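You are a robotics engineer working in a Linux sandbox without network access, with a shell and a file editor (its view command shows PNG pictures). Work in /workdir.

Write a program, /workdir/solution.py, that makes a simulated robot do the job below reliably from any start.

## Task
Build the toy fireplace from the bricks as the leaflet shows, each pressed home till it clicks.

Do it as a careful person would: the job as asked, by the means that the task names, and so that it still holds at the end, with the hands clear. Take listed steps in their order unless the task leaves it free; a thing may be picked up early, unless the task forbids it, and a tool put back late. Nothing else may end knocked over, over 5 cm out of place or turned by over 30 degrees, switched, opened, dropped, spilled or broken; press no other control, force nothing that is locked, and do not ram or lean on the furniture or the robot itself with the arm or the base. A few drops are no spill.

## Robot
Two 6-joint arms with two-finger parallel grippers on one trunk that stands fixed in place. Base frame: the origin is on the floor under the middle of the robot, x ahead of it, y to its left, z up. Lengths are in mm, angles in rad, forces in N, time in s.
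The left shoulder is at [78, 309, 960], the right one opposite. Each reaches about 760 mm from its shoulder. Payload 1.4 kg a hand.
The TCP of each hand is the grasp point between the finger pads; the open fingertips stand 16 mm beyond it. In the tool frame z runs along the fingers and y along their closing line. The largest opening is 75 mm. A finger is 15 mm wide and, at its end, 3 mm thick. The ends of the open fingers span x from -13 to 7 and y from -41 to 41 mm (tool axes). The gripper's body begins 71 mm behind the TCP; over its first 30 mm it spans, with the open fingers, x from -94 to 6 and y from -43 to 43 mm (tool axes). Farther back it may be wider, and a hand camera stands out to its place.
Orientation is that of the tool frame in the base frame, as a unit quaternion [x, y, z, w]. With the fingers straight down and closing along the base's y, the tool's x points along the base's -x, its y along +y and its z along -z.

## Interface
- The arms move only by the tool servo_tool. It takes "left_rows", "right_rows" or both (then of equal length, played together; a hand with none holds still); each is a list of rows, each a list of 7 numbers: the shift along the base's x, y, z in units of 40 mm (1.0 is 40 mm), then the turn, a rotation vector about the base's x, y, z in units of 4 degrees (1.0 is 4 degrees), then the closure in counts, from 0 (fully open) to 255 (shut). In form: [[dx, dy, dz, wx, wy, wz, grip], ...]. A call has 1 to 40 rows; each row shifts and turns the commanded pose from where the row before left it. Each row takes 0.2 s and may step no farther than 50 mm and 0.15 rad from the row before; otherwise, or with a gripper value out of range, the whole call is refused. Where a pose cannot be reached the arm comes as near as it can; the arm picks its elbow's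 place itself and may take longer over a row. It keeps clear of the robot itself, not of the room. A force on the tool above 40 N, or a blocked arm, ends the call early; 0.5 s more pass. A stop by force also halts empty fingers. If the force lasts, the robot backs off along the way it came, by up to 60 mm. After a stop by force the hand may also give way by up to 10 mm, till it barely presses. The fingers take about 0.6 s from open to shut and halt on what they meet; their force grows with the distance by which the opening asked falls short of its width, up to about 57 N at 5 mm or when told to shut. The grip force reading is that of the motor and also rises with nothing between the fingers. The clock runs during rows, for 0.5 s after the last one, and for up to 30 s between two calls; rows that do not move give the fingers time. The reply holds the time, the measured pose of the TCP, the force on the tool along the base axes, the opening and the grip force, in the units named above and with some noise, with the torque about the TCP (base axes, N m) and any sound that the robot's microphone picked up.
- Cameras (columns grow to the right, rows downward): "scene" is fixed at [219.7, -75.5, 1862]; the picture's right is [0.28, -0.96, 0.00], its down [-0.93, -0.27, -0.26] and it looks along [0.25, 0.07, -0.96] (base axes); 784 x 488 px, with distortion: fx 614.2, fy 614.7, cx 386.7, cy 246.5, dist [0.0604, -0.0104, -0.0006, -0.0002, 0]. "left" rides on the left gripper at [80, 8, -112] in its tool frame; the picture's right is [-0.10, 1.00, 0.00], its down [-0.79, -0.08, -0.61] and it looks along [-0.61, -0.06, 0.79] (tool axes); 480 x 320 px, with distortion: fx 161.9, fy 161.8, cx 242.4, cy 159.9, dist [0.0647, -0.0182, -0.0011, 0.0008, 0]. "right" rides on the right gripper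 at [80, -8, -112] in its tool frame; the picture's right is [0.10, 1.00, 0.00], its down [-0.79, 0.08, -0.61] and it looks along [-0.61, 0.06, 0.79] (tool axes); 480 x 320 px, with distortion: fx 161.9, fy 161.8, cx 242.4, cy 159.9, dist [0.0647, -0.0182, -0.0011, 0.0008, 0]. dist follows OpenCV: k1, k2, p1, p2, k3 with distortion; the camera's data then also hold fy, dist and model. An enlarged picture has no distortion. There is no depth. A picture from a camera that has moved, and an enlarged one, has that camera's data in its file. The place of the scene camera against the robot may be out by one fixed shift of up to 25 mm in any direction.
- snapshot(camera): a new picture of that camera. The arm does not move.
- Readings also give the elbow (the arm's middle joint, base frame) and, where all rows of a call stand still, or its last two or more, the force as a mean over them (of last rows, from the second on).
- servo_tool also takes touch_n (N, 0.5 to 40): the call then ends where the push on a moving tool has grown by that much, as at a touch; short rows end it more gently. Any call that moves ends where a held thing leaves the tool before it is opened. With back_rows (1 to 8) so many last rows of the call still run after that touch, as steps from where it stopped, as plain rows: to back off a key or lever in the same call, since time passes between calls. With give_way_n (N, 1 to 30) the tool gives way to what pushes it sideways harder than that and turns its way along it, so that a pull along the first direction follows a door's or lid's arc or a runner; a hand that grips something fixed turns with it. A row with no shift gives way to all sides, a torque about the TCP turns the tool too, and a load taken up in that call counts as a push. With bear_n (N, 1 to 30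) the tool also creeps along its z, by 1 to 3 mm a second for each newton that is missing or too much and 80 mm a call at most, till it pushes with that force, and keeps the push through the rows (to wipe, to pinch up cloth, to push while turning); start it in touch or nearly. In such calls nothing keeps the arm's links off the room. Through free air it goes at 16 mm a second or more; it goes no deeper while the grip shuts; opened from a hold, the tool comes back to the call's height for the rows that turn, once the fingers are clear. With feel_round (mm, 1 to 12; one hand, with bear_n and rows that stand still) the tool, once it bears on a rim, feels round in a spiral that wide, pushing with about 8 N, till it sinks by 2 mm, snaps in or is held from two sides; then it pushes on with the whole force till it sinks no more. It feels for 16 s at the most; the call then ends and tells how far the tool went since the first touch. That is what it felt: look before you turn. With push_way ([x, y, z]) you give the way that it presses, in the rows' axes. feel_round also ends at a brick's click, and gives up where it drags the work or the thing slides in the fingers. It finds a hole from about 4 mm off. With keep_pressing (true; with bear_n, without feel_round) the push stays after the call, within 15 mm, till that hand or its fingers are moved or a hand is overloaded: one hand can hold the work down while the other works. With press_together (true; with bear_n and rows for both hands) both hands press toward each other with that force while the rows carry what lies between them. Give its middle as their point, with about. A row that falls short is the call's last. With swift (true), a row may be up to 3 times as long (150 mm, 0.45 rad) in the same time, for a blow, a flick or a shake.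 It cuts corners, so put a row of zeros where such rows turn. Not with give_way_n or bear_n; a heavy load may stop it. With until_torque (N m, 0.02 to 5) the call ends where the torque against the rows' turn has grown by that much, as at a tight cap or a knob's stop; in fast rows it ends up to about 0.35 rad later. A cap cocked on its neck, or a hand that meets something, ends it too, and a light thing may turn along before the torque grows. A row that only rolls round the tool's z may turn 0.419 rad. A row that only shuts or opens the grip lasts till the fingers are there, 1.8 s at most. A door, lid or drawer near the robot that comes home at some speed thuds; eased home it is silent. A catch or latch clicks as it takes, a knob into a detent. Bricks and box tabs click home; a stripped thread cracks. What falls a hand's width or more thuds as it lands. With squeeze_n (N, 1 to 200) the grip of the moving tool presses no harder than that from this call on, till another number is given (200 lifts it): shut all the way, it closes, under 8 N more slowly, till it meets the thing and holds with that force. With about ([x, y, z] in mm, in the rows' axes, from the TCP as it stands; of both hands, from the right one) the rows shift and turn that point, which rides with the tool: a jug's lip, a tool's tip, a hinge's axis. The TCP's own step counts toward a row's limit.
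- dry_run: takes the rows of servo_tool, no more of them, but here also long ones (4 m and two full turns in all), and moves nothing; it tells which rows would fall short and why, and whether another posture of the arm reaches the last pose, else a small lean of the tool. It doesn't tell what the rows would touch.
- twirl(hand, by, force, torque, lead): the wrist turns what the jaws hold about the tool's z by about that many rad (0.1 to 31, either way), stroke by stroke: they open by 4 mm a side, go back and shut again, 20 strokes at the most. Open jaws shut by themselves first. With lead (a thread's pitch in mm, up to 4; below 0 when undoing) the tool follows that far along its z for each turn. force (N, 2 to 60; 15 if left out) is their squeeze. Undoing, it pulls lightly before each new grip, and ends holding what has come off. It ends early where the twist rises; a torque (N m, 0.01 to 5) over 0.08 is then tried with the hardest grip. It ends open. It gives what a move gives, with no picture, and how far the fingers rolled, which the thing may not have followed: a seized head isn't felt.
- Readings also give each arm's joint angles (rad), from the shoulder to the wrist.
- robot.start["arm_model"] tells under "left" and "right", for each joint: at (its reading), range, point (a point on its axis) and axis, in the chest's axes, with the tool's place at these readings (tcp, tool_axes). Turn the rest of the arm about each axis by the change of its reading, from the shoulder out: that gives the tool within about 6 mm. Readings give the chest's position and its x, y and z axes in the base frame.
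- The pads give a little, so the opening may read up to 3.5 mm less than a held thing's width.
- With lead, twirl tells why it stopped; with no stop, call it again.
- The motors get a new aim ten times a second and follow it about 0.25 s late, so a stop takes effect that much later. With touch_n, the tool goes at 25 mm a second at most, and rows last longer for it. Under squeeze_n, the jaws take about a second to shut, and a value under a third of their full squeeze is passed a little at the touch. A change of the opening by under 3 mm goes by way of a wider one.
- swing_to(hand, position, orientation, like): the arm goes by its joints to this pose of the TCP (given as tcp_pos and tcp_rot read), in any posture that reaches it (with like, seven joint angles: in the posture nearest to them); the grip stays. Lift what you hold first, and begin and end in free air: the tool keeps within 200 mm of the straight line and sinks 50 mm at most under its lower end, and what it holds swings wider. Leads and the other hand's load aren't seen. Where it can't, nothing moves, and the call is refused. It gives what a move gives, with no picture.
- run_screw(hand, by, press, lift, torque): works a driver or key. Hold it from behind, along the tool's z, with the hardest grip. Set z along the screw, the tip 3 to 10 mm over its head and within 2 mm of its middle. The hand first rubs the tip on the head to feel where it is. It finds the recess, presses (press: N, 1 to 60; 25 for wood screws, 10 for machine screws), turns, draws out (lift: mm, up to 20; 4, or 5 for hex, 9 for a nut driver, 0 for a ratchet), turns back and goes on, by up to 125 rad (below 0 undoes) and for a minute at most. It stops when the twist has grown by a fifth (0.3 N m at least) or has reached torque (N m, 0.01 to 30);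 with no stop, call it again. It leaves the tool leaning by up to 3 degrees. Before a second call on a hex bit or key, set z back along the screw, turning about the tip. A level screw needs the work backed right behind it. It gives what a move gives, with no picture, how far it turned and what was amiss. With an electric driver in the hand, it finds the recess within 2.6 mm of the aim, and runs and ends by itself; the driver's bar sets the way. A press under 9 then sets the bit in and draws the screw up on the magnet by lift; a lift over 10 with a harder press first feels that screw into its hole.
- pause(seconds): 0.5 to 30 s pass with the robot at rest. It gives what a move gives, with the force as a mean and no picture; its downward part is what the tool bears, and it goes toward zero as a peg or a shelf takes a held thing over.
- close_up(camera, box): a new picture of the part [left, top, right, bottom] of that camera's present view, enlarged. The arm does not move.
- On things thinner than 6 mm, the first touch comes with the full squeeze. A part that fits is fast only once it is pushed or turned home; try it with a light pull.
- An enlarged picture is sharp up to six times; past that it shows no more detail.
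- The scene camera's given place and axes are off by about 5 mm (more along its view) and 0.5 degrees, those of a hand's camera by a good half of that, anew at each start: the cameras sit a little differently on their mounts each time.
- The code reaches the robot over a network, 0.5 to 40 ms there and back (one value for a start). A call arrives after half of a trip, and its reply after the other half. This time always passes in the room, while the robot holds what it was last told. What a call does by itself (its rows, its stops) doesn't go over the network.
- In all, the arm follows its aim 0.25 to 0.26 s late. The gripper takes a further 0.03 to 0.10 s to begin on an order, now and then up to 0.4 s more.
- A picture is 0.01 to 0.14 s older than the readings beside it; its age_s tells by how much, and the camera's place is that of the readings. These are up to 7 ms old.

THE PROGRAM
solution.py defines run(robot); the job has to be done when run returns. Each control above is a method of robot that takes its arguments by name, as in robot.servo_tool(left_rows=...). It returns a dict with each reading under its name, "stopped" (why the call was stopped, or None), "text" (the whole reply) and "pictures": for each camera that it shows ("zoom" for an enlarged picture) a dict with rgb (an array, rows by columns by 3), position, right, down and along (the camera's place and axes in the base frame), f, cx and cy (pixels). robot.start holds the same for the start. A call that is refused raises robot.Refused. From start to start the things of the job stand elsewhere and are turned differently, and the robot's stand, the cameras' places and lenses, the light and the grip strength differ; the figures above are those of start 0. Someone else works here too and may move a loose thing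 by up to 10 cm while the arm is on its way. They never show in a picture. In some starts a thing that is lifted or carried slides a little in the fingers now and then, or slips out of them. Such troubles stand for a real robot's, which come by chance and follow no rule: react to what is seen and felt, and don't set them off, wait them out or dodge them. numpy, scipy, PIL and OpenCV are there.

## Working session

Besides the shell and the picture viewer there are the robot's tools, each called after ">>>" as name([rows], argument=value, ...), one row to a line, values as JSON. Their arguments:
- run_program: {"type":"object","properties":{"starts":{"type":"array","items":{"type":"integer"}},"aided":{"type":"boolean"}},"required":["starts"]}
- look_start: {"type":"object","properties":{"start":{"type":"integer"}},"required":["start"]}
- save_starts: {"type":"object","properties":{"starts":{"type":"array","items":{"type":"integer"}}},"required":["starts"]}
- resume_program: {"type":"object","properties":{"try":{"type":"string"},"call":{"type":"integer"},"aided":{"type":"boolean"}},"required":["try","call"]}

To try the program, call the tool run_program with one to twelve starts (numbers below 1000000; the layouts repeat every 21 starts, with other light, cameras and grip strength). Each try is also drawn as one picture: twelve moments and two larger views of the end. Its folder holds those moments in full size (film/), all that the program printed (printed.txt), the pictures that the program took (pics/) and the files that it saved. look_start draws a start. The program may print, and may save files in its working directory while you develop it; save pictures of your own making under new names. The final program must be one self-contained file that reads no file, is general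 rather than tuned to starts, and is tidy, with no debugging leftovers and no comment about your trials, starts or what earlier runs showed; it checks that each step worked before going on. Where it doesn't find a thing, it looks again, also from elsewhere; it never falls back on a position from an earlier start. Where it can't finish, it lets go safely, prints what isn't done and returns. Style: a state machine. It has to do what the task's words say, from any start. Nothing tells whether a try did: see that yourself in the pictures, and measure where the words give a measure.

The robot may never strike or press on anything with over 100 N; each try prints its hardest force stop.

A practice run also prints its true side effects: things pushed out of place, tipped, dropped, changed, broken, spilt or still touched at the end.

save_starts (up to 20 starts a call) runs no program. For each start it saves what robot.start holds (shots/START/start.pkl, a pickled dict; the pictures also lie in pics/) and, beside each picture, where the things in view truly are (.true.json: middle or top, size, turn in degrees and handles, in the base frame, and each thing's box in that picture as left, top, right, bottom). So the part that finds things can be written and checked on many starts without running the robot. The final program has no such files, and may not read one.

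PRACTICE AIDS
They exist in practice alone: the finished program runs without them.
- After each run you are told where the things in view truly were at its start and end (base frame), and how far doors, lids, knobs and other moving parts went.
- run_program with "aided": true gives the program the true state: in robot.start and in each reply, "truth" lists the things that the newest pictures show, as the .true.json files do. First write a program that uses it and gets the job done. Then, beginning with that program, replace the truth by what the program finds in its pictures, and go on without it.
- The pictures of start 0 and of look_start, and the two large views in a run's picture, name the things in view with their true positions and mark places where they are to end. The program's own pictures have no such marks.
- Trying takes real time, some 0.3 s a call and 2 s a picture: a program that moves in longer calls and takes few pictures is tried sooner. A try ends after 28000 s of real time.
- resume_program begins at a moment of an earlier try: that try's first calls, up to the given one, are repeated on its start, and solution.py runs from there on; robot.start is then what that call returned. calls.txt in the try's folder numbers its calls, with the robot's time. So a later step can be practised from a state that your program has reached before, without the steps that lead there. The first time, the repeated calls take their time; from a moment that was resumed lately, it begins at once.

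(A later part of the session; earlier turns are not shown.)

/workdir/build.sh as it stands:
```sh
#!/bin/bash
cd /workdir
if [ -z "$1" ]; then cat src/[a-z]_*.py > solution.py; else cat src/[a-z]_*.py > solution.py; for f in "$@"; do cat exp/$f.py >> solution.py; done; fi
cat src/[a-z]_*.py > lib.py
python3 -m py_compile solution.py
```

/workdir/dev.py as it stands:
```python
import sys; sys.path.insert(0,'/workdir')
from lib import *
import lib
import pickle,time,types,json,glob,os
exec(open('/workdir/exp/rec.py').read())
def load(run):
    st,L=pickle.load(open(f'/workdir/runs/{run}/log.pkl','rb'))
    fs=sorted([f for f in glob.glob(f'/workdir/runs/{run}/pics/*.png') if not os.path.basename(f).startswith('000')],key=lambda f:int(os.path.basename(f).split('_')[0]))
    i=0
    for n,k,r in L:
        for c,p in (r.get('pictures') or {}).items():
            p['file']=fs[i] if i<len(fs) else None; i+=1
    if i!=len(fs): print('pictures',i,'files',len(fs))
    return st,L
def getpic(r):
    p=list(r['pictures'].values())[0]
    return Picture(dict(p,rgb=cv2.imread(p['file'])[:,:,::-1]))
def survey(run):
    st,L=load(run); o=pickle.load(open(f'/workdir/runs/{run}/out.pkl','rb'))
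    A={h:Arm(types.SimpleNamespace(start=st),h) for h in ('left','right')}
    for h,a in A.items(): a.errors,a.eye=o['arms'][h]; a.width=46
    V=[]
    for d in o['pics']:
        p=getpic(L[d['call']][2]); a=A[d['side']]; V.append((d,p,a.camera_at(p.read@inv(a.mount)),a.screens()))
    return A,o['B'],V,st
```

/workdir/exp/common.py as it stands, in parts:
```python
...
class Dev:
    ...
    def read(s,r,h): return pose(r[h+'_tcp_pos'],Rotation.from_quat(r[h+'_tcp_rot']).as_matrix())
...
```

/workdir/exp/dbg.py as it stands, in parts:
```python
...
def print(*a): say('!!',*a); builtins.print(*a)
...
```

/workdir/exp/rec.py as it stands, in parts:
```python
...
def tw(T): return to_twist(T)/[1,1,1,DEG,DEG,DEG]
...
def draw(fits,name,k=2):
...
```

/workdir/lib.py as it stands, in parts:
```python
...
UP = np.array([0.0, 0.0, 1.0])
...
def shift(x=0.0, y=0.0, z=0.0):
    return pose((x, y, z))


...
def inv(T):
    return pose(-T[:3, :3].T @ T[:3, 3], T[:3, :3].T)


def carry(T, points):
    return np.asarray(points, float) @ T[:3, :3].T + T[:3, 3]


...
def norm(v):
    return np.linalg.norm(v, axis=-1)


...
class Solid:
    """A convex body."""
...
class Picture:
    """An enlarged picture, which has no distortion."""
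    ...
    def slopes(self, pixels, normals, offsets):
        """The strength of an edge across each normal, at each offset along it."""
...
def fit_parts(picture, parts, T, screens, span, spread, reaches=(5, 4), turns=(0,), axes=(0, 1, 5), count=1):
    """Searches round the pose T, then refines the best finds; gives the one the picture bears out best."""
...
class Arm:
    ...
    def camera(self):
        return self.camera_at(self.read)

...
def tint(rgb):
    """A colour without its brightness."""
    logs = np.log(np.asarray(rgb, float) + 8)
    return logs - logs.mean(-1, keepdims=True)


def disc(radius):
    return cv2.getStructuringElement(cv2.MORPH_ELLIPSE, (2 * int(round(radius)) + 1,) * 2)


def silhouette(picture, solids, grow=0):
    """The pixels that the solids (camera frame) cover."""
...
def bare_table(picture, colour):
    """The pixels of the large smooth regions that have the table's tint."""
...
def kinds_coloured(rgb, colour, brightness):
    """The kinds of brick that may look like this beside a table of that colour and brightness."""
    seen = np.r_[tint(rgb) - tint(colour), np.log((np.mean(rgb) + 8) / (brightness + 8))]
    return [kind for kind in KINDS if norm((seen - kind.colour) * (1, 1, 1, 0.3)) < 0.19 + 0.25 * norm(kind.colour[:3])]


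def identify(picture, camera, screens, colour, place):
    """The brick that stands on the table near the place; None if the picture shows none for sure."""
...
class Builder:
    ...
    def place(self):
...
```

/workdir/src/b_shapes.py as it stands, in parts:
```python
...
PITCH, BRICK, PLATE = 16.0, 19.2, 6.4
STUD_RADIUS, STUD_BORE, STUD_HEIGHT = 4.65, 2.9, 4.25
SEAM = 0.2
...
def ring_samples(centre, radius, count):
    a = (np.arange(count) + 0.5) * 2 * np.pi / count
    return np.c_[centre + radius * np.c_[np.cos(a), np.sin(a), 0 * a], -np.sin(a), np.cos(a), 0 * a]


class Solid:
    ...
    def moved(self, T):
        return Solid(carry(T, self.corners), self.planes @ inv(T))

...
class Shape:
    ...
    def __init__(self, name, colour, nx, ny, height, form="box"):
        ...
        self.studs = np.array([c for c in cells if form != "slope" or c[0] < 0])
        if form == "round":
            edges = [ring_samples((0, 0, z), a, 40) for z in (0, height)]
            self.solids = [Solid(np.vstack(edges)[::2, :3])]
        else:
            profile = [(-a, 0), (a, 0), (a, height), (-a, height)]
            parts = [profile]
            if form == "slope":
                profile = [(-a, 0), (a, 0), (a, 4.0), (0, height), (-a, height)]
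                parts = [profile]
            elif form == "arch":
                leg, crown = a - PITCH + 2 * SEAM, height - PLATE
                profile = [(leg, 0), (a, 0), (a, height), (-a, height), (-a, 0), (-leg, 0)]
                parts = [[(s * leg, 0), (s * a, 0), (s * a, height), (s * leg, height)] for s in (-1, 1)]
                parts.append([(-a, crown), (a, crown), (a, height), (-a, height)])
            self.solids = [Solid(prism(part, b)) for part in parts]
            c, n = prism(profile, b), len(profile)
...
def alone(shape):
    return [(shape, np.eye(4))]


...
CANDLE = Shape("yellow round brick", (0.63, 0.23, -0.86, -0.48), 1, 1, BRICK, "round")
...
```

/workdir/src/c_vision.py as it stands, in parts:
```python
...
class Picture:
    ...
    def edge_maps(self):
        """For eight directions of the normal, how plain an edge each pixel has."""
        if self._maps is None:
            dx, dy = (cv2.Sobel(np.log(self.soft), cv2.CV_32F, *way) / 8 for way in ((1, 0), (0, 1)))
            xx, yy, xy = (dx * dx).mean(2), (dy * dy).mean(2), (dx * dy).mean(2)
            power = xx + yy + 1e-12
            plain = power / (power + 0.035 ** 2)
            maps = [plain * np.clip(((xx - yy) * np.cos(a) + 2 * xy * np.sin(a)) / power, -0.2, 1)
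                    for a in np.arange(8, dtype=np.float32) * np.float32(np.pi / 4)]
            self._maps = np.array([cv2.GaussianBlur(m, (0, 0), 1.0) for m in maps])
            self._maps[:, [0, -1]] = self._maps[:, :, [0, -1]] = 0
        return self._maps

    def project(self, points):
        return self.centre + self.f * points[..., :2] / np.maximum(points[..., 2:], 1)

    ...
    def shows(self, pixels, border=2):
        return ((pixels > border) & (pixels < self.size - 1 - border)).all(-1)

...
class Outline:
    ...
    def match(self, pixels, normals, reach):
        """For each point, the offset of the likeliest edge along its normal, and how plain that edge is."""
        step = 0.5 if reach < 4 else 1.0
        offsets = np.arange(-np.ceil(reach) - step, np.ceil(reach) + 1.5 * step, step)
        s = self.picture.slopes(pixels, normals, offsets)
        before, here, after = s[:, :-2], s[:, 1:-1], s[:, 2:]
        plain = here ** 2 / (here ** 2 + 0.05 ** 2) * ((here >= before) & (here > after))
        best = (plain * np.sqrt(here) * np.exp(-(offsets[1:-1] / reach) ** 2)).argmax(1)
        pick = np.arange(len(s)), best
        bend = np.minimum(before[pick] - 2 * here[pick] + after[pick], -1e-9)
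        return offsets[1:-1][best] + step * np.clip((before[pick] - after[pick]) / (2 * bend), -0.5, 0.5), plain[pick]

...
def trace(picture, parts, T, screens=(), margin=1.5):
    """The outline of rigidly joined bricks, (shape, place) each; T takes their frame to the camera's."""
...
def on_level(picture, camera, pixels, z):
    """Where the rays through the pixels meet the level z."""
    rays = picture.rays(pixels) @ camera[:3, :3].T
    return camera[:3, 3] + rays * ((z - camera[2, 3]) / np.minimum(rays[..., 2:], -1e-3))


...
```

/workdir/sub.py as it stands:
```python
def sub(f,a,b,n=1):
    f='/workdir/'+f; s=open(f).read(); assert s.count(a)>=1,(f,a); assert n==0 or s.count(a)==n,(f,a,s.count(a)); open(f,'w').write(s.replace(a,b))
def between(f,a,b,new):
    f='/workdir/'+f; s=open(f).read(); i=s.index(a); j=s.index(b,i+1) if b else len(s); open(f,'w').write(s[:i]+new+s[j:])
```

>>> run_program(starts=[8,6,3], aided=true)

```text
start 8: the program ran to its end; ended at 435 s after 250 calls; force stops 0; side effects: none; picture: runs/013_start8/film.png
truly, at the start (base frame, mm): green base plate middle [391.0, -15.0, 745.0], turned -90.0 degrees; black one-by-four brick middle [363.0, 436.0, 752.0], turned 23.0 degrees; black one-by-four brick middle [397.0, -333.0, 752.0], turned 27.0 degrees; orange two-by-two sloped brick middle [295.0, -110.0, 752.0], turned -78.0 degrees; beige two-by-three building plate middle [485.0, 27.0, 745.0], turned 25.0 degrees; beige two-by-three building plate middle [486.0, -153.0, 745.0], turned -83.0 degrees; red two-by-two brick middle [348.0, 254.0, 752.0], turned 29.0 degrees; red two-by-two brick middle [519.0, 261.0, 752.0], turned 8.0 degrees; red two-by-two brick middle [565.0, 341.0, 752.0],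 turned 68.0 degrees; red two-by-two brick middle [234.0, -114.0, 752.0], turned 107.0 degrees; white two-by-six arch brick middle [360.0, -251.0, 752.0], turned 152.0 degrees; white one-by-two brick middle [507.0, -387.0, 752.0], turned -102.0 degrees; white one-by-two brick middle [499.0, 130.0, 752.0], turned 159.0 degrees; brown two-by-four building plate middle [412.0, 136.0, 745.0], turned -68.0 degrees; brown two-by-four building plate middle [249.0, 159.0, 745.0], turned -48.0 degrees; grey two-by-two sloped brick middle [244.0, -294.0, 752.0], turned -84.0 degrees
truly, at the end (base frame, mm): green base plate middle [391.0, -15.0, 745.0], turned -90.0 degrees; black one-by-four brick middle [363.0, 436.0, 752.0], turned 23.0 degrees; black one-by-four brick middle [397.0, -333.0, 752.0], turned 27.0 degrees; orange two-by-two sloped brick middle [295.0, -110.0, 752.0], turned -78.0 degrees; beige two-by-three building plate middle [485.0, 27.0, 745.0], turned 25.0 degrees; beige two-by-three building plate middle [486.0, -153.0, 745.0], turned -83.0 degrees; red two-by-two brick middle [348.0, 254.0, 752.0], turned 29.0 degrees; red two-by-two brick middle [565.0, 341.0, 752.0], turned 68.0 degrees; red two-by-two brick middle [234.0, -114.0, 752.0], turned 107.0 degrees; white two-by-six arch brick middle [360.0, -251.0, 752.0], turned 152.0 degrees; white one-by-two brick middle [507.0, -387.0, 752.0], turned -102.0 degrees; white one-by-two brick middle [499.0, 130.0, 752.0], turned 159.0 degrees; brown two-by-four building plate middle [412.0, 136.0, 745.0], turned -68.0 degrees; brown two-by-four building plate middle [249.0, 159.0, 745.0], turned -48.0 degrees; grey two-by-two sloped brick middle [244.0, -294.0, 752.0], turned -84.0 degrees; grey two-by-two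 sloped brick middle [367.0, -399.0, 752.0], turned 0.0 degrees
SEARCH: not found: grey sloped brick
Not done: black 1x4 brick, black 1x4 brick, orange sloped brick, beige 2x3 plate, beige 2x3 plate, red 2x2 brick, red 2x2 brick, red 2x2 brick, red 2x2 brick, white arch, white 1x2 brick, white 1x2 brick, brown 2x4 plate, brown 2x4 plate, grey sloped brick, grey sloped brick, grey 2x2 brick, yellow round brick, yellow round brick
built 0 calls 250 real 648

start 6: the program ran to its end; ended at 363 s after 239 calls; force stops 0; side effects: none; picture: runs/013_start6/film.png
truly, at the start (base frame, mm): green base plate middle [483.0, -186.0, 745.0], turned -92.0 degrees; black one-by-four brick middle [426.0, -22.0, 752.0], turned 95.0 degrees; black one-by-four brick middle [512.0, -345.0, 752.0], turned 8.0 degrees; orange two-by-two sloped brick middle [323.0, -244.0, 752.0], turned 98.0 degrees; beige two-by-three building plate middle [338.0, -46.0, 745.0], turned 178.0 degrees; beige two-by-three building plate middle [491.0, -473.0, 745.0], turned -122.0 degrees; red two-by-two brick middle [405.0, 330.0, 752.0], turned -64.0 degrees; red two-by-two brick middle [454.0, 108.0, 752.0], turned 18.0 degrees; red two-by-two brick middle [555.0, 126.0, 752.0], turned 76.0 degrees; red two-by-two brick middle [308.0, -299.0, 752.0], turned -144.0 degrees; white two-by-six arch brick middle [380.0, -336.0, 752.0], turned 70.0 degrees; white one-by-two brick middle [585.0, -302.0, 752.0], turned -4.0 degrees; white one-by-two brick middle [558.0, -64.0, 752.0], turned 147.0 degrees; brown two-by-four building plate middle [590.0, -151.0, 745.0], turned 83.0 degrees; brown two-by-four building plate middle [369.0, 133.0, 745.0], turned -23.0 degrees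; grey two-by-two sloped brick middle [427.0, -481.0, 752.0], turned -12.0 degrees
truly, at the end (base frame, mm): green base plate middle [483.0, -186.0, 745.0], turned -92.0 degrees; black one-by-four brick middle [426.0, -22.0, 752.0], turned 95.0 degrees; black one-by-four brick middle [512.0, -345.0, 752.0], turned 8.0 degrees; orange two-by-two sloped brick middle [323.0, -244.0, 752.0], turned 98.0 degrees; beige two-by-three building plate middle [338.0, -46.0, 745.0], turned 178.0 degrees; beige two-by-three building plate middle [491.0, -473.0, 745.0], turned -122.0 degrees; red two-by-two brick middle [405.0, 330.0, 752.0], turned -64.0 degrees; red two-by-two brick middle [454.0, 108.0, 752.0], turned 18.0 degrees; red two-by-two brick middle [555.0, 126.0, 752.0], turned 76.0 degrees; red two-by-two brick middle [308.0, -299.0, 752.0], turned -144.0 degrees; white two-by-six arch brick middle [380.0, -336.0, 752.0], turned 70.0 degrees; white one-by-two brick middle [585.0, -302.0, 752.0], turned -4.0 degrees; white one-by-two brick middle [558.0, -64.0, 752.0], turned 147.0 degrees; brown two-by-four building plate middle [590.0, -151.0, 745.0], turned 83.0 degrees; brown two-by-four building plate middle [369.0, 133.0, 745.0], turned -23.0 degrees; grey two-by-two sloped brick middle [427.0, -481.0, 752.0], turned -12.0 degrees
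SEARCH: not found: grey sloped brick
Not done: black 1x4 brick, black 1x4 brick, orange sloped brick, beige 2x3 plate, beige 2x3 plate, red 2x2 brick, red 2x2 brick, red 2x2 brick, red 2x2 brick, white arch, white 1x2 brick, white 1x2 brick, brown 2x4 plate, brown 2x4 plate, grey sloped brick, grey sloped brick, grey 2x2 brick, yellow round brick, yellow round brick
built 0 calls 239 real 536

start 3: the program ran to its end; ended at 312 s after 208 calls; force stops 0; side effects: none; picture: runs/013_start3/film.png
truly, at the start (base frame, mm): green base plate middle [506.0, -114.0, 745.0], turned 97.0 degrees; black one-by-four brick middle [689.0, 91.0, 752.0], turned 13.0 degrees; black one-by-four brick middle [404.0, -231.0, 752.0], turned -67.0 degrees; orange two-by-two sloped brick middle [374.0, -543.0, 752.0], turned 51.0 degrees; beige two-by-three building plate middle [562.0, 113.0, 745.0], turned 146.0 degrees; beige two-by-three building plate middle [504.0, -548.0, 745.0], turned 65.0 degrees; red two-by-two brick middle [485.0, 170.0, 752.0], turned -47.0 degrees; red two-by-two brick middle [569.0, 216.0, 752.0], turned -173.0 degrees; red two-by-two brick middle [557.0, 299.0, 752.0], turned -21.0 degrees; red two-by-two brick middle [425.0, -426.0, 752.0], turned -35.0 degrees; white two-by-six arch brick middle [540.0, -313.0, 752.0], turned -160.0 degrees; white one-by-two brick middle [397.0, -155.0, 752.0], turned -112.0 degrees; white one-by-two brick middle [408.0, -85.0, 752.0], turned 168.0 degrees; brown two-by-four building plate middle [466.0, 247.0, 745.0], turned -80.0 degrees; brown two-by-four building plate middle [608.0, -36.0, 745.0], turned -105.0 degrees; grey two-by-two sloped brick middle [417.0, -364.0, 752.0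], turned -104.0 degrees
truly, at the end (base frame, mm): green base plate middle [506.0, -114.0, 745.0], turned 97.0 degrees; black one-by-four brick middle [689.0, 91.0, 752.0], turned 13.0 degrees; black one-by-four brick middle [404.0, -231.0, 752.0], turned -67.0 degrees; orange two-by-two sloped brick middle [374.0, -543.0, 752.0], turned 51.0 degrees; beige two-by-three building plate middle [562.0, 113.0, 745.0], turned 146.0 degrees; beige two-by-three building plate middle [504.0, -548.0, 745.0], turned 65.0 degrees; red two-by-two brick middle [485.0, 170.0, 752.0], turned -47.0 degrees; red two-by-two brick middle [569.0, 216.0, 752.0], turned -173.0 degrees; red two-by-two brick middle [557.0, 299.0, 752.0], turned -21.0 degrees; red two-by-two brick middle [425.0, -426.0, 752.0], turned -35.0 degrees; white two-by-six arch brick middle [540.0, -313.0, 752.0], turned -160.0 degrees; white one-by-two brick middle [397.0, -155.0, 752.0], turned -112.0 degrees; white one-by-two brick middle [408.0, -85.0, 752.0], turned 168.0 degrees; brown two-by-four building plate middle [466.0, 247.0, 745.0], turned -80.0 degrees; brown two-by-four building plate middle [608.0, -36.0, 745.0], turned -105.0 degrees; grey two-by-two sloped brick middle [417.0, -364.0, 752.0], turned -104.0 degrees
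SEARCH: not found: grey sloped brick
Not done: black 1x4 brick, black 1x4 brick, orange sloped brick, beige 2x3 plate, beige 2x3 plate, red 2x2 brick, red 2x2 brick, red 2x2 brick, red 2x2 brick, white arch, white 1x2 brick, white 1x2 brick, brown 2x4 plate, brown 2x4 plate, grey sloped brick, grey sloped brick, grey 2x2 brick, yellow round brick, yellow round brick
built 0 calls 208 real 467
```

```bash
cd /workdir; head -60 runs/013_start3/log.txt; grep -h -c None runs/013*/log.txt; ls runs/013_start3/pics | head -5
```

```text
7 FIND_PLATE -> CALIBRATE
38 CALIBRATE -> SURVEY
  base [503.6 -117.9 738.6 0.0 0.0 96.0]
     42 id [661 -143] ('grey 2x2 brick', '[656.5 -141.1 734.8 8.6]')
     43 id [606 -37] ('brown 2x4 plate', '[605.5 -39.1 735.4 74.7]')
     44 id [725 -34] None
     45 id [694 88] ('black 1x4 brick', '[688.6 87.1 734.7 12.5]')
     46 id [561 112] ('beige 2x3 plate', '[560.7 110.7 736.3 145.6]')
     47 id [504 169] ('red 2x2 brick', '[484.6 168.0 737.3 41.9]')
     48 id [574 215] ('red 2x2 brick', '[569.6 213.2 735.9 6.1]')
     49 id [564 300] ('red 2x2 brick', '[559.5 297.1 736.1 68.5]')
     56 id [464 243] ('brown 2x4 plate', '[463.0 241.3 736.6 99.3]')
     60 id [398 -213] ('black 1x4 brick', '[395.6 -238.4 735.9 111.6]')
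     61 id [407 -94] ('white 1x2 brick', '[402.9 -92.0 736.3 166.7]')
     62 id [443 -3] ('yellow round brick', '[437.4 -1.6 736.5 0.3]')
     67 id [534 -395] None
     68 id [552 -320] ('white arch', '[537.2 -318.6 739.2 19.4]')
     72 id [517 -547] ('beige 2x3 plate', '[496.8 -556.3 740.9 64.2]')
     73 id [776 -456] None
     74 id [533 -404] None
     78 id [368 -552] ('orange sloped brick', '[364.8 -549.5 738.9 50.3]')
     79 id [423 -432] ('red 2x2 brick', '[418.9 -432.6 735.3 54.1]')
     80 id [528 -399] None
     81 id [414 -369] None
     82 id [451 -312] ('yellow round brick', '[445.6 -314.3 736.9 -0.4]')
     83 id [398 -158] ('white 1x2 brick', '[392.5 -162.4 736.5 66.9]')
     87 id [532 -394] None
     88 id [417 -370] None
88 SURVEY -> CHOOSE
  loose 17 missing ['grey sloped brick'] doubts ['[725 -34]', '[776 -456]', '[532 -394]', '[417 -370]']
88 CHOOSE -> SEARCH
     92 id [535 -392] ('grey sloped brick', '[527.2 -392.0 738.0 91.5]')
     93 id [405 -357] None
93 SEARCH -> SURVEY
  loose 18 missing ['grey sloped brick'] doubts []
     100 id [532 -402] None
     104 id [529 -398] None
     105 id [414 -369] None
     109 id [532 -394] None
     110 id [416 -369] None
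123 SURVEY -> CHOOSE
  loose 17 missing ['grey sloped brick'] doubts ['[532 -394]', '[416 -369]']
123 CHOOSE -> SEARCH
     128 id [518 -406] None
     129 id [410 -371] ('grey sloped brick', '[408.6 -368.0 739.8 -104.3]')
129 SEARCH -> SURVEY
  loose 18 missing ['grey sloped brick'] doubts []
     133 id [536 -412] None
     134 id [533 -375] None
     138 id [532 -402] None
     142 id [531 -393] None
     146 id [532 -395] None
     151 id [724 -34] None
160 SURVEY -> CHOOSE
  loose 18 missing ['grey sloped brick'] doubts ['[532 -395]', '[724 -34]']
160 CHOOSE -> SEARCH
     168 id [527 -397] None
168 SEARCH -> SURVEY
  loose 18 missing ['grey sloped brick'] doubts []
     172 id [537 -412] None
29
42
46
000_left.json
000_left.png
000_right.json
000_right.png
000_scene.json
```

```bash
cd /workdir && cat >> dev.py <<'EOF'
def ids(run):
    st,L=load(run); S,I=pickle.load(open(f'/workdir/runs/{run}/snap.pkl','rb'))
    return {n:(getpic(L[n-1][2]),cam,[Solid(*s) for s in sc],col,place) for n,cam,sc,col,place in I}
def sheet(ims,cols,name='a'):
    ims=list(ims)
    while len(ims)%cols: ims.append(ims[0]*0)
    cv2.imwrite(f'/workdir/tmp/{name}.png',np.vstack([np.hstack(ims[i:i+cols]) for i in range(0,len(ims),cols)]))
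def label(im,t): im=np.ascontiguousarray(im); cv2.putText(im,t,(3,14),0,.5,(0,255,255),1); return im
EOF
cat > tmp/t.py <<'EOF'
import sys; sys.path.insert(0,'/workdir')
from dev import *
I=ids('013_start3'); ims=[]
F=[]; old=lib.fit_parts
def fp(*a,**k):
    f=old(*a,**k); F.append((a[1][0][0].name,f)); return f
lib.fit_parts=fp
for n in (67,80,81,87,88,92):
    del F[:]; r=identify(*I[n]); print(n,[(k,round(f.quality,2)) for k,f in F])
    f=[f for k,f in F if 'slop' in k]
    im=draw(f,None,2) if f else cv2.resize(I[n][0].rgb[:,:,::-1],None,fx=2,fy=2)
    ims.append(label(im[100:540,260:700],str(n)))
sheet(ims,3)
EOF
python3 tmp/t.py
```

```text
67 [('white arch', np.float64(0.08)), ('white 1x2 brick', np.float64(0.21)), ('grey sloped brick', np.float64(0.17)), ('grey 2x2 brick', np.float64(0.14))]
80 [('white arch', np.float64(0.14)), ('white 1x2 brick', np.float64(0.61)), ('grey sloped brick', np.float64(0.6)), ('grey 2x2 brick', np.float64(0.47))]
81 [('white arch', np.float64(0.15)), ('white 1x2 brick', np.float64(0.51)), ('grey sloped brick', np.float64(0.36)), ('grey 2x2 brick', np.float64(0.27))]
87 [('white arch', np.float64(0.12)), ('white 1x2 brick', np.float64(0.52)), ('grey sloped brick', np.float64(0.61)), ('grey 2x2 brick', np.float64(0.46))]
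88 [('white arch', np.float64(0.14)), ('white 1x2 brick', np.float64(0.6)), ('grey sloped brick', np.float64(0.56)), ('grey 2x2 brick', np.float64(0.48))]
92 [('white arch', np.float64(0.08)), ('white 1x2 brick', np.float64(0.53)), ('grey sloped brick', np.float64(0.63)), ('grey 2x2 brick', np.float64(0.46))]
```

View /workdir/tmp/a.png

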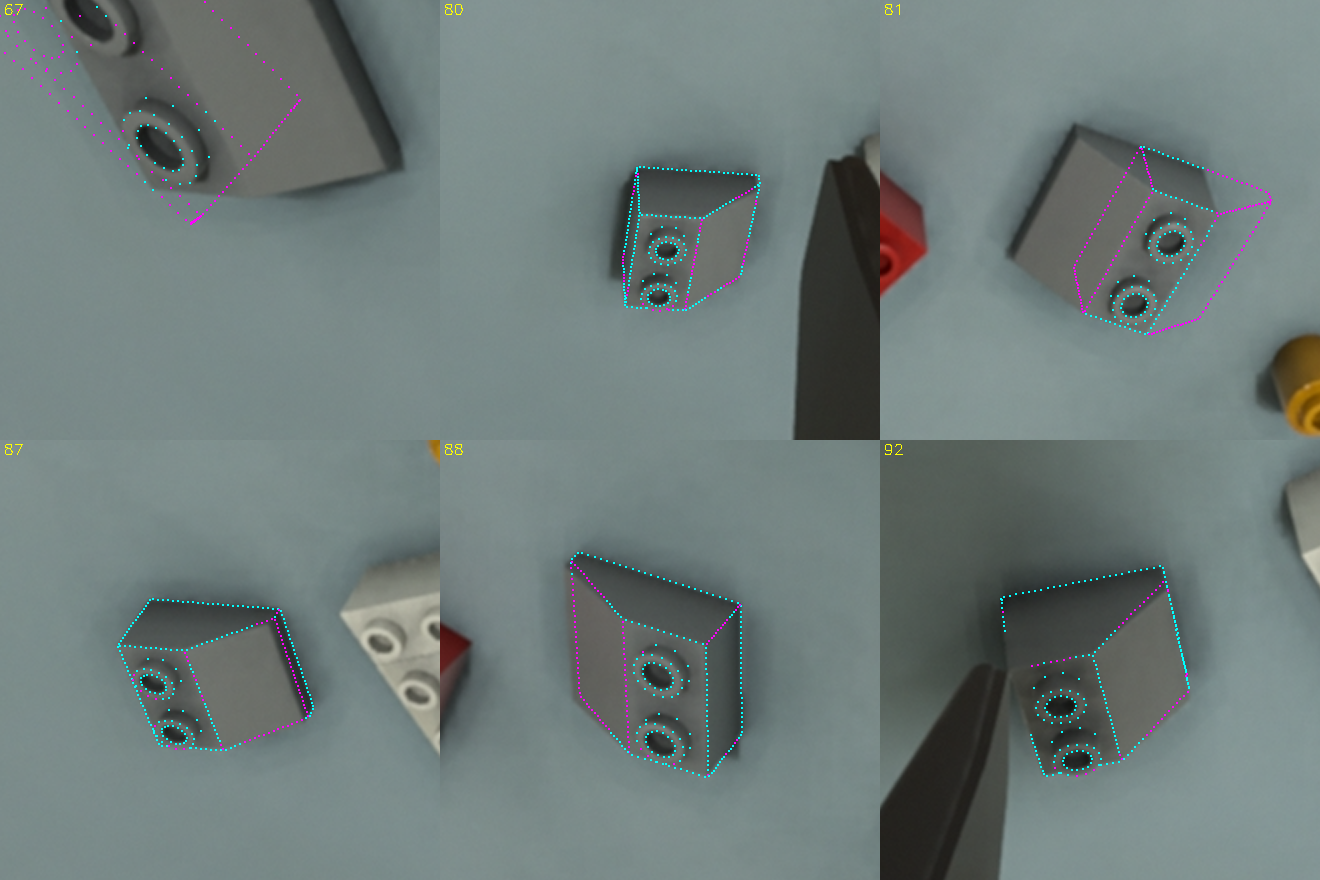

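```bash
cd /workdir && export OMP_NUM_THREADS=1 OPENBLAS_NUM_THREADS=1 && cat > tmp/t.py <<'EOF'
import sys; sys.path.insert(0,'/workdir')
from dev import *
src=open('/workdir/src/b_shapes.py').read()
def mk(lip,top):
    g=dict(vars(lib)); exec(src.replace('(a, 4.0), (0, height)','(a, %f), (%f, height)'%(lip,top)),g); return g['FLAME']
data=[]
for s in (3,6,8):
    I=ids(f'013_start{s}')
    ns=[int(l.split()[0]) for l in open(f'/workdir/runs/013_start{s}/log.txt') if ' id ' in l and 'sloped' in l]
    for n in ns:
        p=identify(*I[n]); data.append((I[n][0],inv(I[n][1])@p.place,I[n][2]))
    for n in list(I)[:40:8]:
        p=I[n][0]; px=np.random.default_rng(0).uniform((10,10),(470,310),(2000,2)); sl=p.slopes(px,np.tile([1.,0],(2000,1)),np.zeros(1))
        print(s,n,'noise',np.percentile(sl,[25,50,75])*1000,p.rgb.mean())
for lip,top in [(l,0) for l in (3.4,4,4.8,5.4,6,6.4,7,7.6)]+[(6.4,t) for t in (-1,-.5,-.2,.5,1)]:
    sh=mk(lip,top); q=[fit_parts(p,alone(sh),T,sc,2,(4,4,3,.01,.01,.1)).quality for p,T,sc in data]; print(lip,top,np.array(q),np.mean(q))
EOF
python3 tmp/t.py
```

```text
3 42 noise [1.3  2.09 4.92] 132.44490668402779
3 56 noise [1.12 1.87 5.36] 158.71128038194445
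3 74 noise [1.65 2.64 5.49] 113.42438802083333
3 88 noise [1.52 2.52 5.12] 118.6175564236111
3 128 noise [2.17 3.71 6.63] 98.77107855902777
6 42 noise [1.38 2.52 7.62] 146.75482204861112
6 59 noise [ 1.82  3.82 11.2 ] 143.85107204861112
6 74 noise [1.37 2.21 5.38] 136.30503255208333
6 88 noise [1.17 1.88 3.53] 147.90082465277777
6 114 noise [1.15 1.65 2.57] 150.40564887152777
8 44 noise [1.43 2.18 3.71] 114.79691623263889
8 55 noise [1.75 2.69 4.82] 102.00946397569444
8 69 noise [1.47 2.22 3.63] 110.71932725694444
8 87 noise [1.4  2.14 3.44] 122.80974609375
8 117 noise [1.4  2.32 4.52] 132.61691623263889
3.4 0 [0.67 0.63 0.64 0.74 0.79] 0.6970968723711233
4 0 [0.69 0.63 0.64 0.75 0.8 ] 0.7031133547444378
4.8 0 [0.71 0.65 0.64 0.78 0.81] 0.7161621250592173
5.4 0 [0.72 0.67 0.64 0.81 0.82] 0.7311824508866377
6 0 [0.73 0.69 0.63 0.84 0.86] 0.750316901306333
6.4 0 [0.74 0.7  0.63 0.84 0.88] 0.7580161457672405
7 0 [0.74 0.7  0.62 0.84 0.88] 0.756634581346473
7.6 0 [0.73 0.68 0.61 0.83 0.86] 0.7418571944275898
6.4 -1 [0.69 0.64 0.63 0.8  0.83] 0.7192001096330907
6.4 -0.5 [0.72 0.69 0.63 0.85 0.84] 0.7461777454983359
6.4 -0.2 [0.74 0.7  0.63 0.86 0.87] 0.7593038488049789
6.4 0.5 [0.71 0.66 0.62 0.8  0.84] 0.7282126489569339
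6.4 1 [0.7  0.64 0.62 0.8  0.79] 0.7104790702348677
```

```bash
cd /workdir && export OMP_NUM_THREADS=1 OPENBLAS_NUM_THREADS=1 && cat > tmp/t.py <<'EOF'
import sys; sys.path.insert(0,'/workdir')
from dev import *
ims=[]
for s in range(20):
    st=pickle.load(open(f'/workdir/shots/{s}/start.pkl','rb')); o=[]
    for h in ('left','right'):
        p=Picture(st['pictures'][h]); px=np.random.default_rng(0).uniform((10,10),(470,200),(2000,2)); sl=p.slopes(px,np.tile([1.,0],(2000,1)),np.zeros(1))
        o+=[np.percentile(sl,25)*1000,p.rgb[:200].mean()]
    print(s,np.array(o)); ims.append(label(cv2.resize(p.rgb[:,:,::-1],(300,200)),str(s)))
sheet(ims,5)
EOF
python3 tmp/t.py
```

```text
0 [  3.27 108.47   4.72  88.72]
1 [  4.32  99.73   2.86 114.04]
2 [ 4.16 99.46  3.05 90.84]
3 [ 4.71 92.4   2.97 97.33]
4 [  2.44 123.23   2.53 117.71]
5 [ 4.37 85.37  4.6  86.8 ]
6 [  4.02 100.54   2.67 112.6 ]
7 [ 2.78 90.1   4.06 90.23]
8 [  2.82 100.7    2.63 107.61]
9 [  4.84  69.86   2.84 102.88]
10 [ 2.93 96.16  3.81 86.16]
11 [  3.14 112.15   4.15  92.52]
12 [  4.92  85.83   3.2  105.08]
13 [  4.94  72.48   3.59 103.85]
14 [  3.94  85.84   2.39 132.96]
15 [ 3.79 89.4   4.52 75.72]
16 [  3.81 105.46   5.13  96.82]
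17 [ 4.42 76.29  3.33 86.87]
18 [ 3.68 86.57  4.16 96.49]
19 [ 3.36 84.51  4.36 80.68]
```

View /workdir/tmp/a.png

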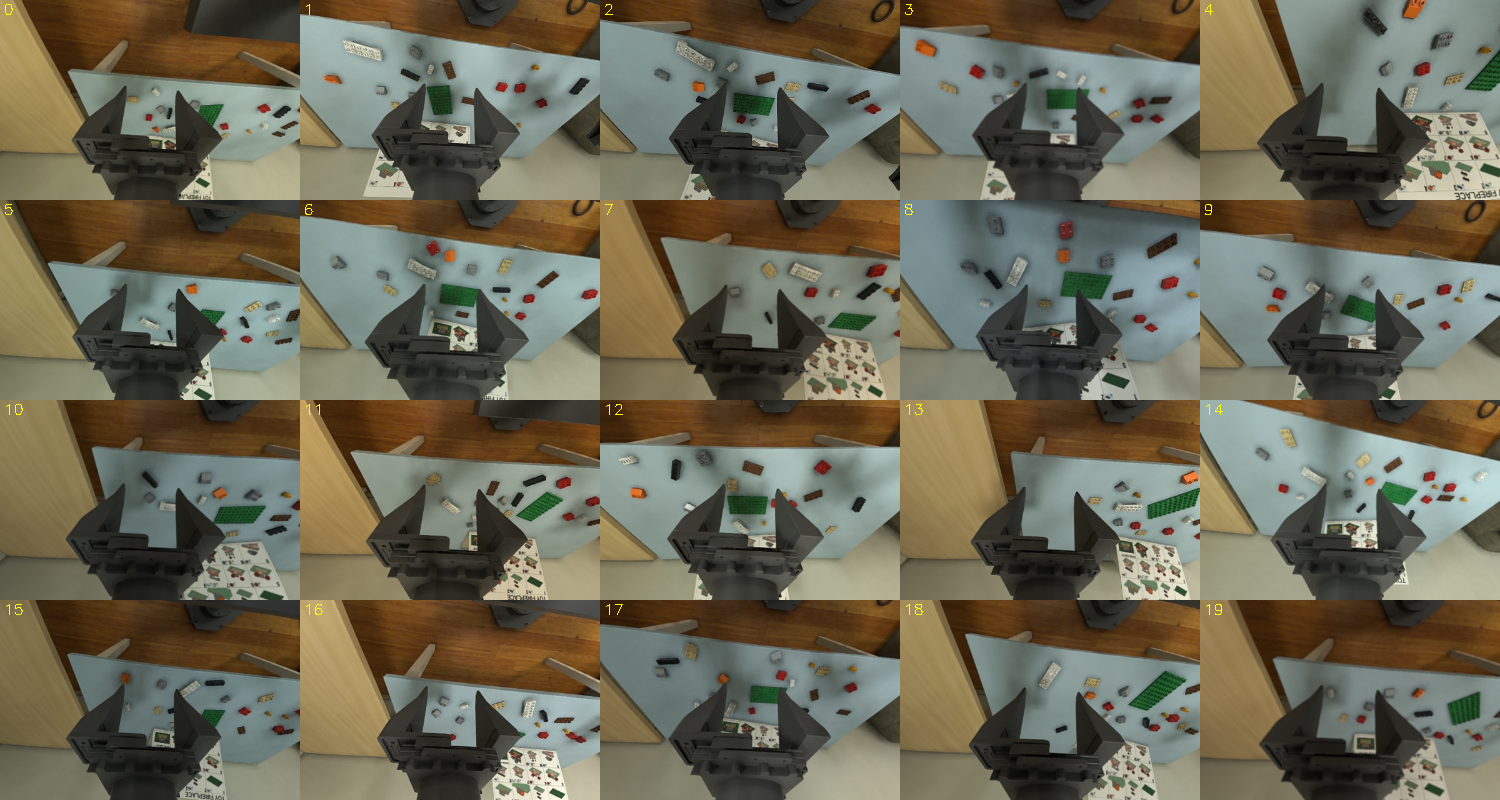

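```bash
cd /workdir && export OMP_NUM_THREADS=1 OPENBLAS_NUM_THREADS=1 && python3 - <<'EOF'
import sys; sys.path.insert(0,'/workdir')
from sub import *
sub('src/b_shapes.py','(a, 4.0), (0, height)','(a, PLATE), (-SEAM, height)')
sub('src/c_vision.py','power + 0.035 ** 2','power + 0.022 ** 2')
sub('src/c_vision.py','here ** 2 + 0.05 ** 2','here ** 2 + 0.03 ** 2')
EOF
./build.sh; cat > tmp/t.py <<'EOF'
import sys; sys.path.insert(0,'/workdir')
from dev import *
def cands(picture, camera, screens, colour, place):
    bare = bare_table(picture, colour)
    things = cv2.morphologyEx(1 - (bare | silhouette(picture, screens, 3)), cv2.MORPH_OPEN, disc(4))
    if not things.any(): return []
    labels, cells = cv2.connectedComponents(things)[1], np.argwhere(things)
    nearest = cells[norm(cells[:, ::-1] - picture.project(carry(inv(camera), place))).argmin()]
    mask = (labels == labels[tuple(nearest)]).astype(np.uint8)
    mask &= silhouette(picture, [Solid(carry(inv(camera) @ shift(*place), CANDLE.corners * (8, 8, 0.1)))])
    inner, ring = cv2.erode(mask, disc(3)) > 0, (cv2.dilate(mask, disc(40)) & bare) > 0
    if not inner.any() or not ring.any(): return []
    out=[]
    for shape in kinds_coloured(np.median(picture.rgb[inner], 0), colour, picture.rgb[ring].mean()):
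        middle = on_level(picture, camera, np.argwhere(inner)[:, ::-1], place[2] + shape.middle[2]).mean(0)
        fit = fit_parts(picture, alone(shape), inv(camera) @ shift(*middle[:2], place[2]), screens, 14,
                        (4, 4, 3, 0.01, 0.01, 0.1), turns=np.arange(0, shape.period, 2.2 / shape.radius), count=4)
        if fit.quality==0: continue
        own = silhouette(picture, [shape.hull.moved(fit.T)], 2)
        pts=np.vstack([ring_samples(s+UP*STUD_HEIGHT,3.8,12)[:,:3] for s in shape.studs]); px=picture.project(carry(fit.T,pts)); px=px[picture.shows(px)].round().astype(int)
        if not len(px): continue
        rgb=np.median(picture.rgb[px[:,1],px[:,0]],0); tb=np.median(picture.rgb[ring],0)
        whole=len(fit.outline)/len(trace(picture,alone(shape),fit.T))
        out.append((fit.quality,shape.name,(own&mask).sum()/mask.sum(),(own&mask).sum()/own.sum(),whole,np.r_[tint(rgb)-tint(tb),np.log((rgb.mean()+8)/(tb.mean()+8))],tw(camera@fit.T)[[0,1,2,5]]))
    return sorted(out,key=lambda o:-o[0])
R={}
for s in map(int,sys.argv[1:]):
    I=ids(f'013_start{s}')
    for n in I: R[s,n]=(I[n][4],cands(*I[n]))
pickle.dump(R,open(f'/workdir/tmp/c{sys.argv[1]}.pkl','wb'))
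EOF
time (python3 tmp/t.py 3 6 & python3 tmp/t.py 8; wait); cat > tmp/t2.py <<'EOF'
import pickle,numpy as np
np.set_printoptions(precision=2,suppress=True,linewidth=200)
R={**pickle.load(open('tmp/c3.pkl','rb')),**pickle.load(open('tmp/c8.pkl','rb'))}
by={}
for k,(pl,c) in R.items():
    if c and c[0][0]>.62 and c[0][2]>.7: by.setdefault(c[0][1],[]).append(np.r_[c[0][0],c[0][2:5],c[0][5],c[0][0]-c[1][0] if len(c)>1 else 1])
    else: print(k,pl[:2].round(),[(o[1][:12],round(o[0],2),round(o[2],2)) for o in c[:1]] and '%s %.2f %.2f %.2f %s'%(c[0][1],c[0][0],c[0][2],c[0][4],c[0][5]))
for k,v in by.items(): print(k,len(v),'\n  ',np.min(v,0),'\n  ',np.median(v,0),'\n  ',np.max(v,0))
EOF
python3 tmp/t2.py
```

```text
(3, 44) [725. -34.] beige 2x3 plate 0.36 0.53 1.00 [ 0.11 -0.01 -0.1   0.25]
(3, 73) [ 776. -456.] white 1x2 brick 0.43 0.35 1.00 [-0.1   0.28 -0.17 -0.87]
(3, 93) [ 405. -357.] white 1x2 brick 0.44 0.99 1.00 [ 0.08 -0.02 -0.07 -0.1 ]
(3, 134) [ 533. -375.] grey sloped brick 0.26 1.00 1.00 [ 0.03  0.   -0.03 -0.16]
(3, 151) [724. -34.] beige 2x3 plate 0.36 0.55 1.00 [ 0.11 -0.02 -0.09  0.24]
(3, 190) [724. -34.] beige 2x3 plate 0.40 0.57 1.00 [ 0.11 -0.01 -0.11  0.05]
(6, 59) [ 303. -275.] orange sloped brick 0.46 0.23 1.00 [ 1.  -0.4 -0.6 -0.5]
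(6, 69) [ 527. -351.] black 1x4 brick 0.52 0.99 1.00 [ 0.1  -0.01 -0.1  -1.2 ]
(6, 75) [ 804. -342.] beige 2x3 plate 0.24 0.50 1.00 [ 0.16  0.01 -0.17 -0.1 ]
(6, 76) [567. -79.] black 1x4 brick 0.37 1.00 0.92 [ 0.04 -0.   -0.04  0.21]
(6, 103) [ 805. -341.] white arch 0.23 0.84 1.00 [ 0.17  0.01 -0.17 -0.13]
(6, 104) [ 627. -303.] white 1x2 brick 0.43 0.24 1.00 [-0.14  0.3  -0.17 -0.91]
(6, 105) [566. -80.] grey sloped brick 0.48 0.36 0.78 [ 0.09 -0.01 -0.08  0.38]
(6, 110) [ 417. -489.] white 1x2 brick 0.72 0.64 1.00 [ 0.05 -0.02 -0.03  0.07]
(6, 129) [ 282. -277.] red 2x2 brick 0.34 0.63 0.97 [ 0.88 -0.4  -0.49 -0.83]
(6, 146) [569. -77.] black 1x4 brick 0.33 1.00 0.83 [ 0.05 -0.01 -0.04  0.25]
(6, 153) [ 806. -340.] white 1x2 brick 0.23 0.37 1.00 [ 0.16 -0.   -0.16 -0.11]
(6, 154) [ 627. -302.] white 1x2 brick 0.43 0.20 1.00 [-0.12  0.3  -0.18 -0.9 ]
(6, 155) [566. -80.] black 1x4 brick 0.37 1.00 0.93 [ 0.05 -0.   -0.05  0.21]
(6, 169) [ 509. -326.] black 1x4 brick 0.22 0.79 0.86 [ 0.02  0.01 -0.03 -1.24]
(6, 183) [ 624. -300.] beige 2x3 plate 0.59 0.37 0.39 [-0.12  0.28 -0.15 -0.83]
(6, 187) [ 397. -625.] white 1x2 brick 0.61 1.00 1.00 [ 0.01 -0.01 -0.   -0.06]
(6, 198) [ 806. -343.] grey sloped brick 0.24 0.50 1.00 [ 0.16  0.   -0.16 -0.07]
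(6, 199) [ 627. -302.] white 1x2 brick 0.43 0.20 1.00 [-0.14  0.31 -0.17 -0.91]
(6, 200) [567. -79.] black 1x4 brick 0.37 1.00 0.93 [ 0.05 -0.01 -0.04  0.22]
(6, 214) [710. 110.] grey sloped brick 0.64 0.34 1.00 [ 0.19 -0.02 -0.17 -0.18]
(8, 47) [532. 147.] white 1x2 brick 0.40 0.27 1.00 [ 0.19 -0.02 -0.17 -0.3 ]
(8, 54) [529. 149.] beige 2x3 plate 0.34 0.54 1.00 [ 0.17 -0.04 -0.13 -0.11]
(8, 55) [701. 198.] beige 2x3 plate 0.27 0.53 1.00 [ 0.15 -0.   -0.15 -0.05]
(8, 85) [ 349. -407.] grey sloped brick 0.74 0.63 1.00 [ 0.08 -0.02 -0.06 -0.05]
(8, 103) [699. 197.] beige 2x3 plate 0.22 0.52 1.00 [ 0.16 -0.   -0.16  0.03]
(8, 113) [703. 197.] beige 2x3 plate 0.27 0.53 1.00 [ 0.15 -0.   -0.15 -0.04]
(8, 117) [355. 460.] white 1x2 brick 0.46 0.80 0.31 [ 0.09 -0.03 -0.06 -1.19]
(8, 122) [533. 152.] grey sloped brick 0.47 0.37 1.00 [ 0.1  -0.   -0.1   0.21]
(8, 155) [700. 194.] grey sloped brick 0.20 0.49 1.00 [ 0.16  0.   -0.16  0.02]
(8, 159) [529. 146.] white 1x2 brick 0.38 0.27 1.00 [ 0.18 -0.01 -0.16 -0.26]
(8, 163) [529. 149.] beige 2x3 plate 0.36 0.56 1.00 [ 0.14 -0.03 -0.12 -0.05]
(8, 164) [700. 198.] beige 2x3 plate 0.28 0.52 0.99 [ 0.15 -0.   -0.15 -0.04]
(8, 168) [354. 459.] white 1x2 brick 0.63 0.42 0.20 [ 0.1  -0.01 -0.09 -1.53]
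(8, 188) [ 357. -403.] grey sloped brick 0.62 1.00 1.00 [ 0.03 -0.01 -0.02  0.1 ]
(8, 198) [349. 455.] white 1x2 brick 0.25 0.00 0.38 [ 0.09 -0.   -0.09 -1.11]
(8, 202) [701. 197.] beige 2x3 plate 0.24 0.55 1.00 [ 0.14  0.   -0.14  0.12]
(8, 212) [531. 149.] beige 2x3 plate 0.36 0.54 1.00 [ 0.16 -0.03 -0.13 -0.03]
(8, 216) [355. 459.] white 1x2 brick 0.48 0.70 0.30 [ 0.11 -0.02 -0.1  -1.12]
(8, 231) [ 357. -404.] grey sloped brick 0.74 0.66 1.00 [ 0.08 -0.02 -0.06 -0.04]
(8, 249) [530. 146.] grey 2x2 brick 0.40 0.42 1.01 [ 0.11 -0.01 -0.1   0.21]
grey 2x2 brick 3 
   [ 0.87  0.85  0.91  1.    0.07 -0.03 -0.05 -0.13  0.04] 
   [ 0.88  0.96  0.91  1.    0.07 -0.02 -0.05 -0.07  0.1 ] 
   [ 0.9   0.97  0.95  1.    0.08 -0.02 -0.05 -0.03  0.1 ]
brown 2x4 plate 6 
   [ 0.89  0.89  0.97  1.    0.4  -0.03 -0.42 -0.81  1.  ] 
   [ 0.92  0.96  0.98  1.    0.42 -0.03 -0.4  -0.78  1.  ] 
   [ 0.94  0.98  0.98  1.    0.44 -0.02 -0.37 -0.71  1.  ]
black 1x4 brick 6 
   [ 0.81  0.76  0.83  1.    0.09 -0.02 -0.12 -1.22  1.  ] 
   [ 0.9   0.86  0.97  1.    0.11 -0.01 -0.1  -1.09  1.  ] 
   [ 0.92  0.97  0.97  1.    0.13 -0.01 -0.08 -1.04  1.  ]
beige 2x3 plate 10 
   [ 0.85  0.86  0.55  0.6   0.24  0.03 -0.32  0.05  0.02] 
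   [ 0.92  0.95  0.97  1.    0.26  0.04 -0.29  0.09  0.73] 
   [ 0.94  0.97  1.    1.    0.27  0.05 -0.27  0.14  1.  ]
red 2x2 brick 12 
   [ 0.86  0.86  0.96  1.    0.88 -0.4  -0.57 -0.57  0.12] 
   [ 0.9   0.93  0.99  1.    0.93 -0.38 -0.54 -0.48  1.  ] 
   [ 0.93  0.99  0.99  1.    0.96 -0.37 -0.5  -0.3   1.  ]
white 1x2 brick 23 
   [ 0.66  0.7   0.09  0.98  0.   -0.03 -0.11 -0.08  0.  ] 
   [ 0.82  0.84  0.53  1.    0.08 -0.02 -0.06  0.13  0.03] 
   [ 0.93  1.    0.99  1.    0.12  0.   -0.    0.42  0.23]
yellow round brick 6 
   [ 0.79  0.77  0.95  0.99  0.69  0.3  -1.31 -0.25  0.54] 
   [ 0.84  0.87  0.96  1.    0.76  0.38 -1.14 -0.17  0.57] 
   [ 0.86  0.91  0.98  1.    0.86  0.45 -0.99 -0.13  0.6 ]
grey sloped brick 51 
   [ 0.63  0.81  0.06  0.5  -0.   -0.03 -0.07 -0.31  0.  ] 
   [ 0.78  1.    0.19  1.    0.07 -0.01 -0.05 -0.01  0.06] 
   [0.85 1.   0.93 1.01 0.08 0.01 0.   0.17 0.32]
white arch 3 
   [ 0.8   0.95  0.93  1.    0.09 -0.02 -0.1   0.37  0.13] 
   [ 0.83  0.99  0.94  1.    0.12 -0.02 -0.1   0.39  0.17] 
   [ 0.86  1.    0.98  1.    0.12 -0.01 -0.08  0.39  0.18]
orange sloped brick 3 
   [ 0.8   0.87  0.99  1.    0.83  0.07 -0.96 -0.16  0.28] 
   [ 0.91  0.97  0.99  1.    0.85  0.07 -0.93 -0.15  0.34] 
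   [ 0.91  0.98  0.99  1.    0.85  0.1  -0.9  -0.12  0.42]
real	8m14.313s
user	13m53.319s
sys	0m24.617s
```

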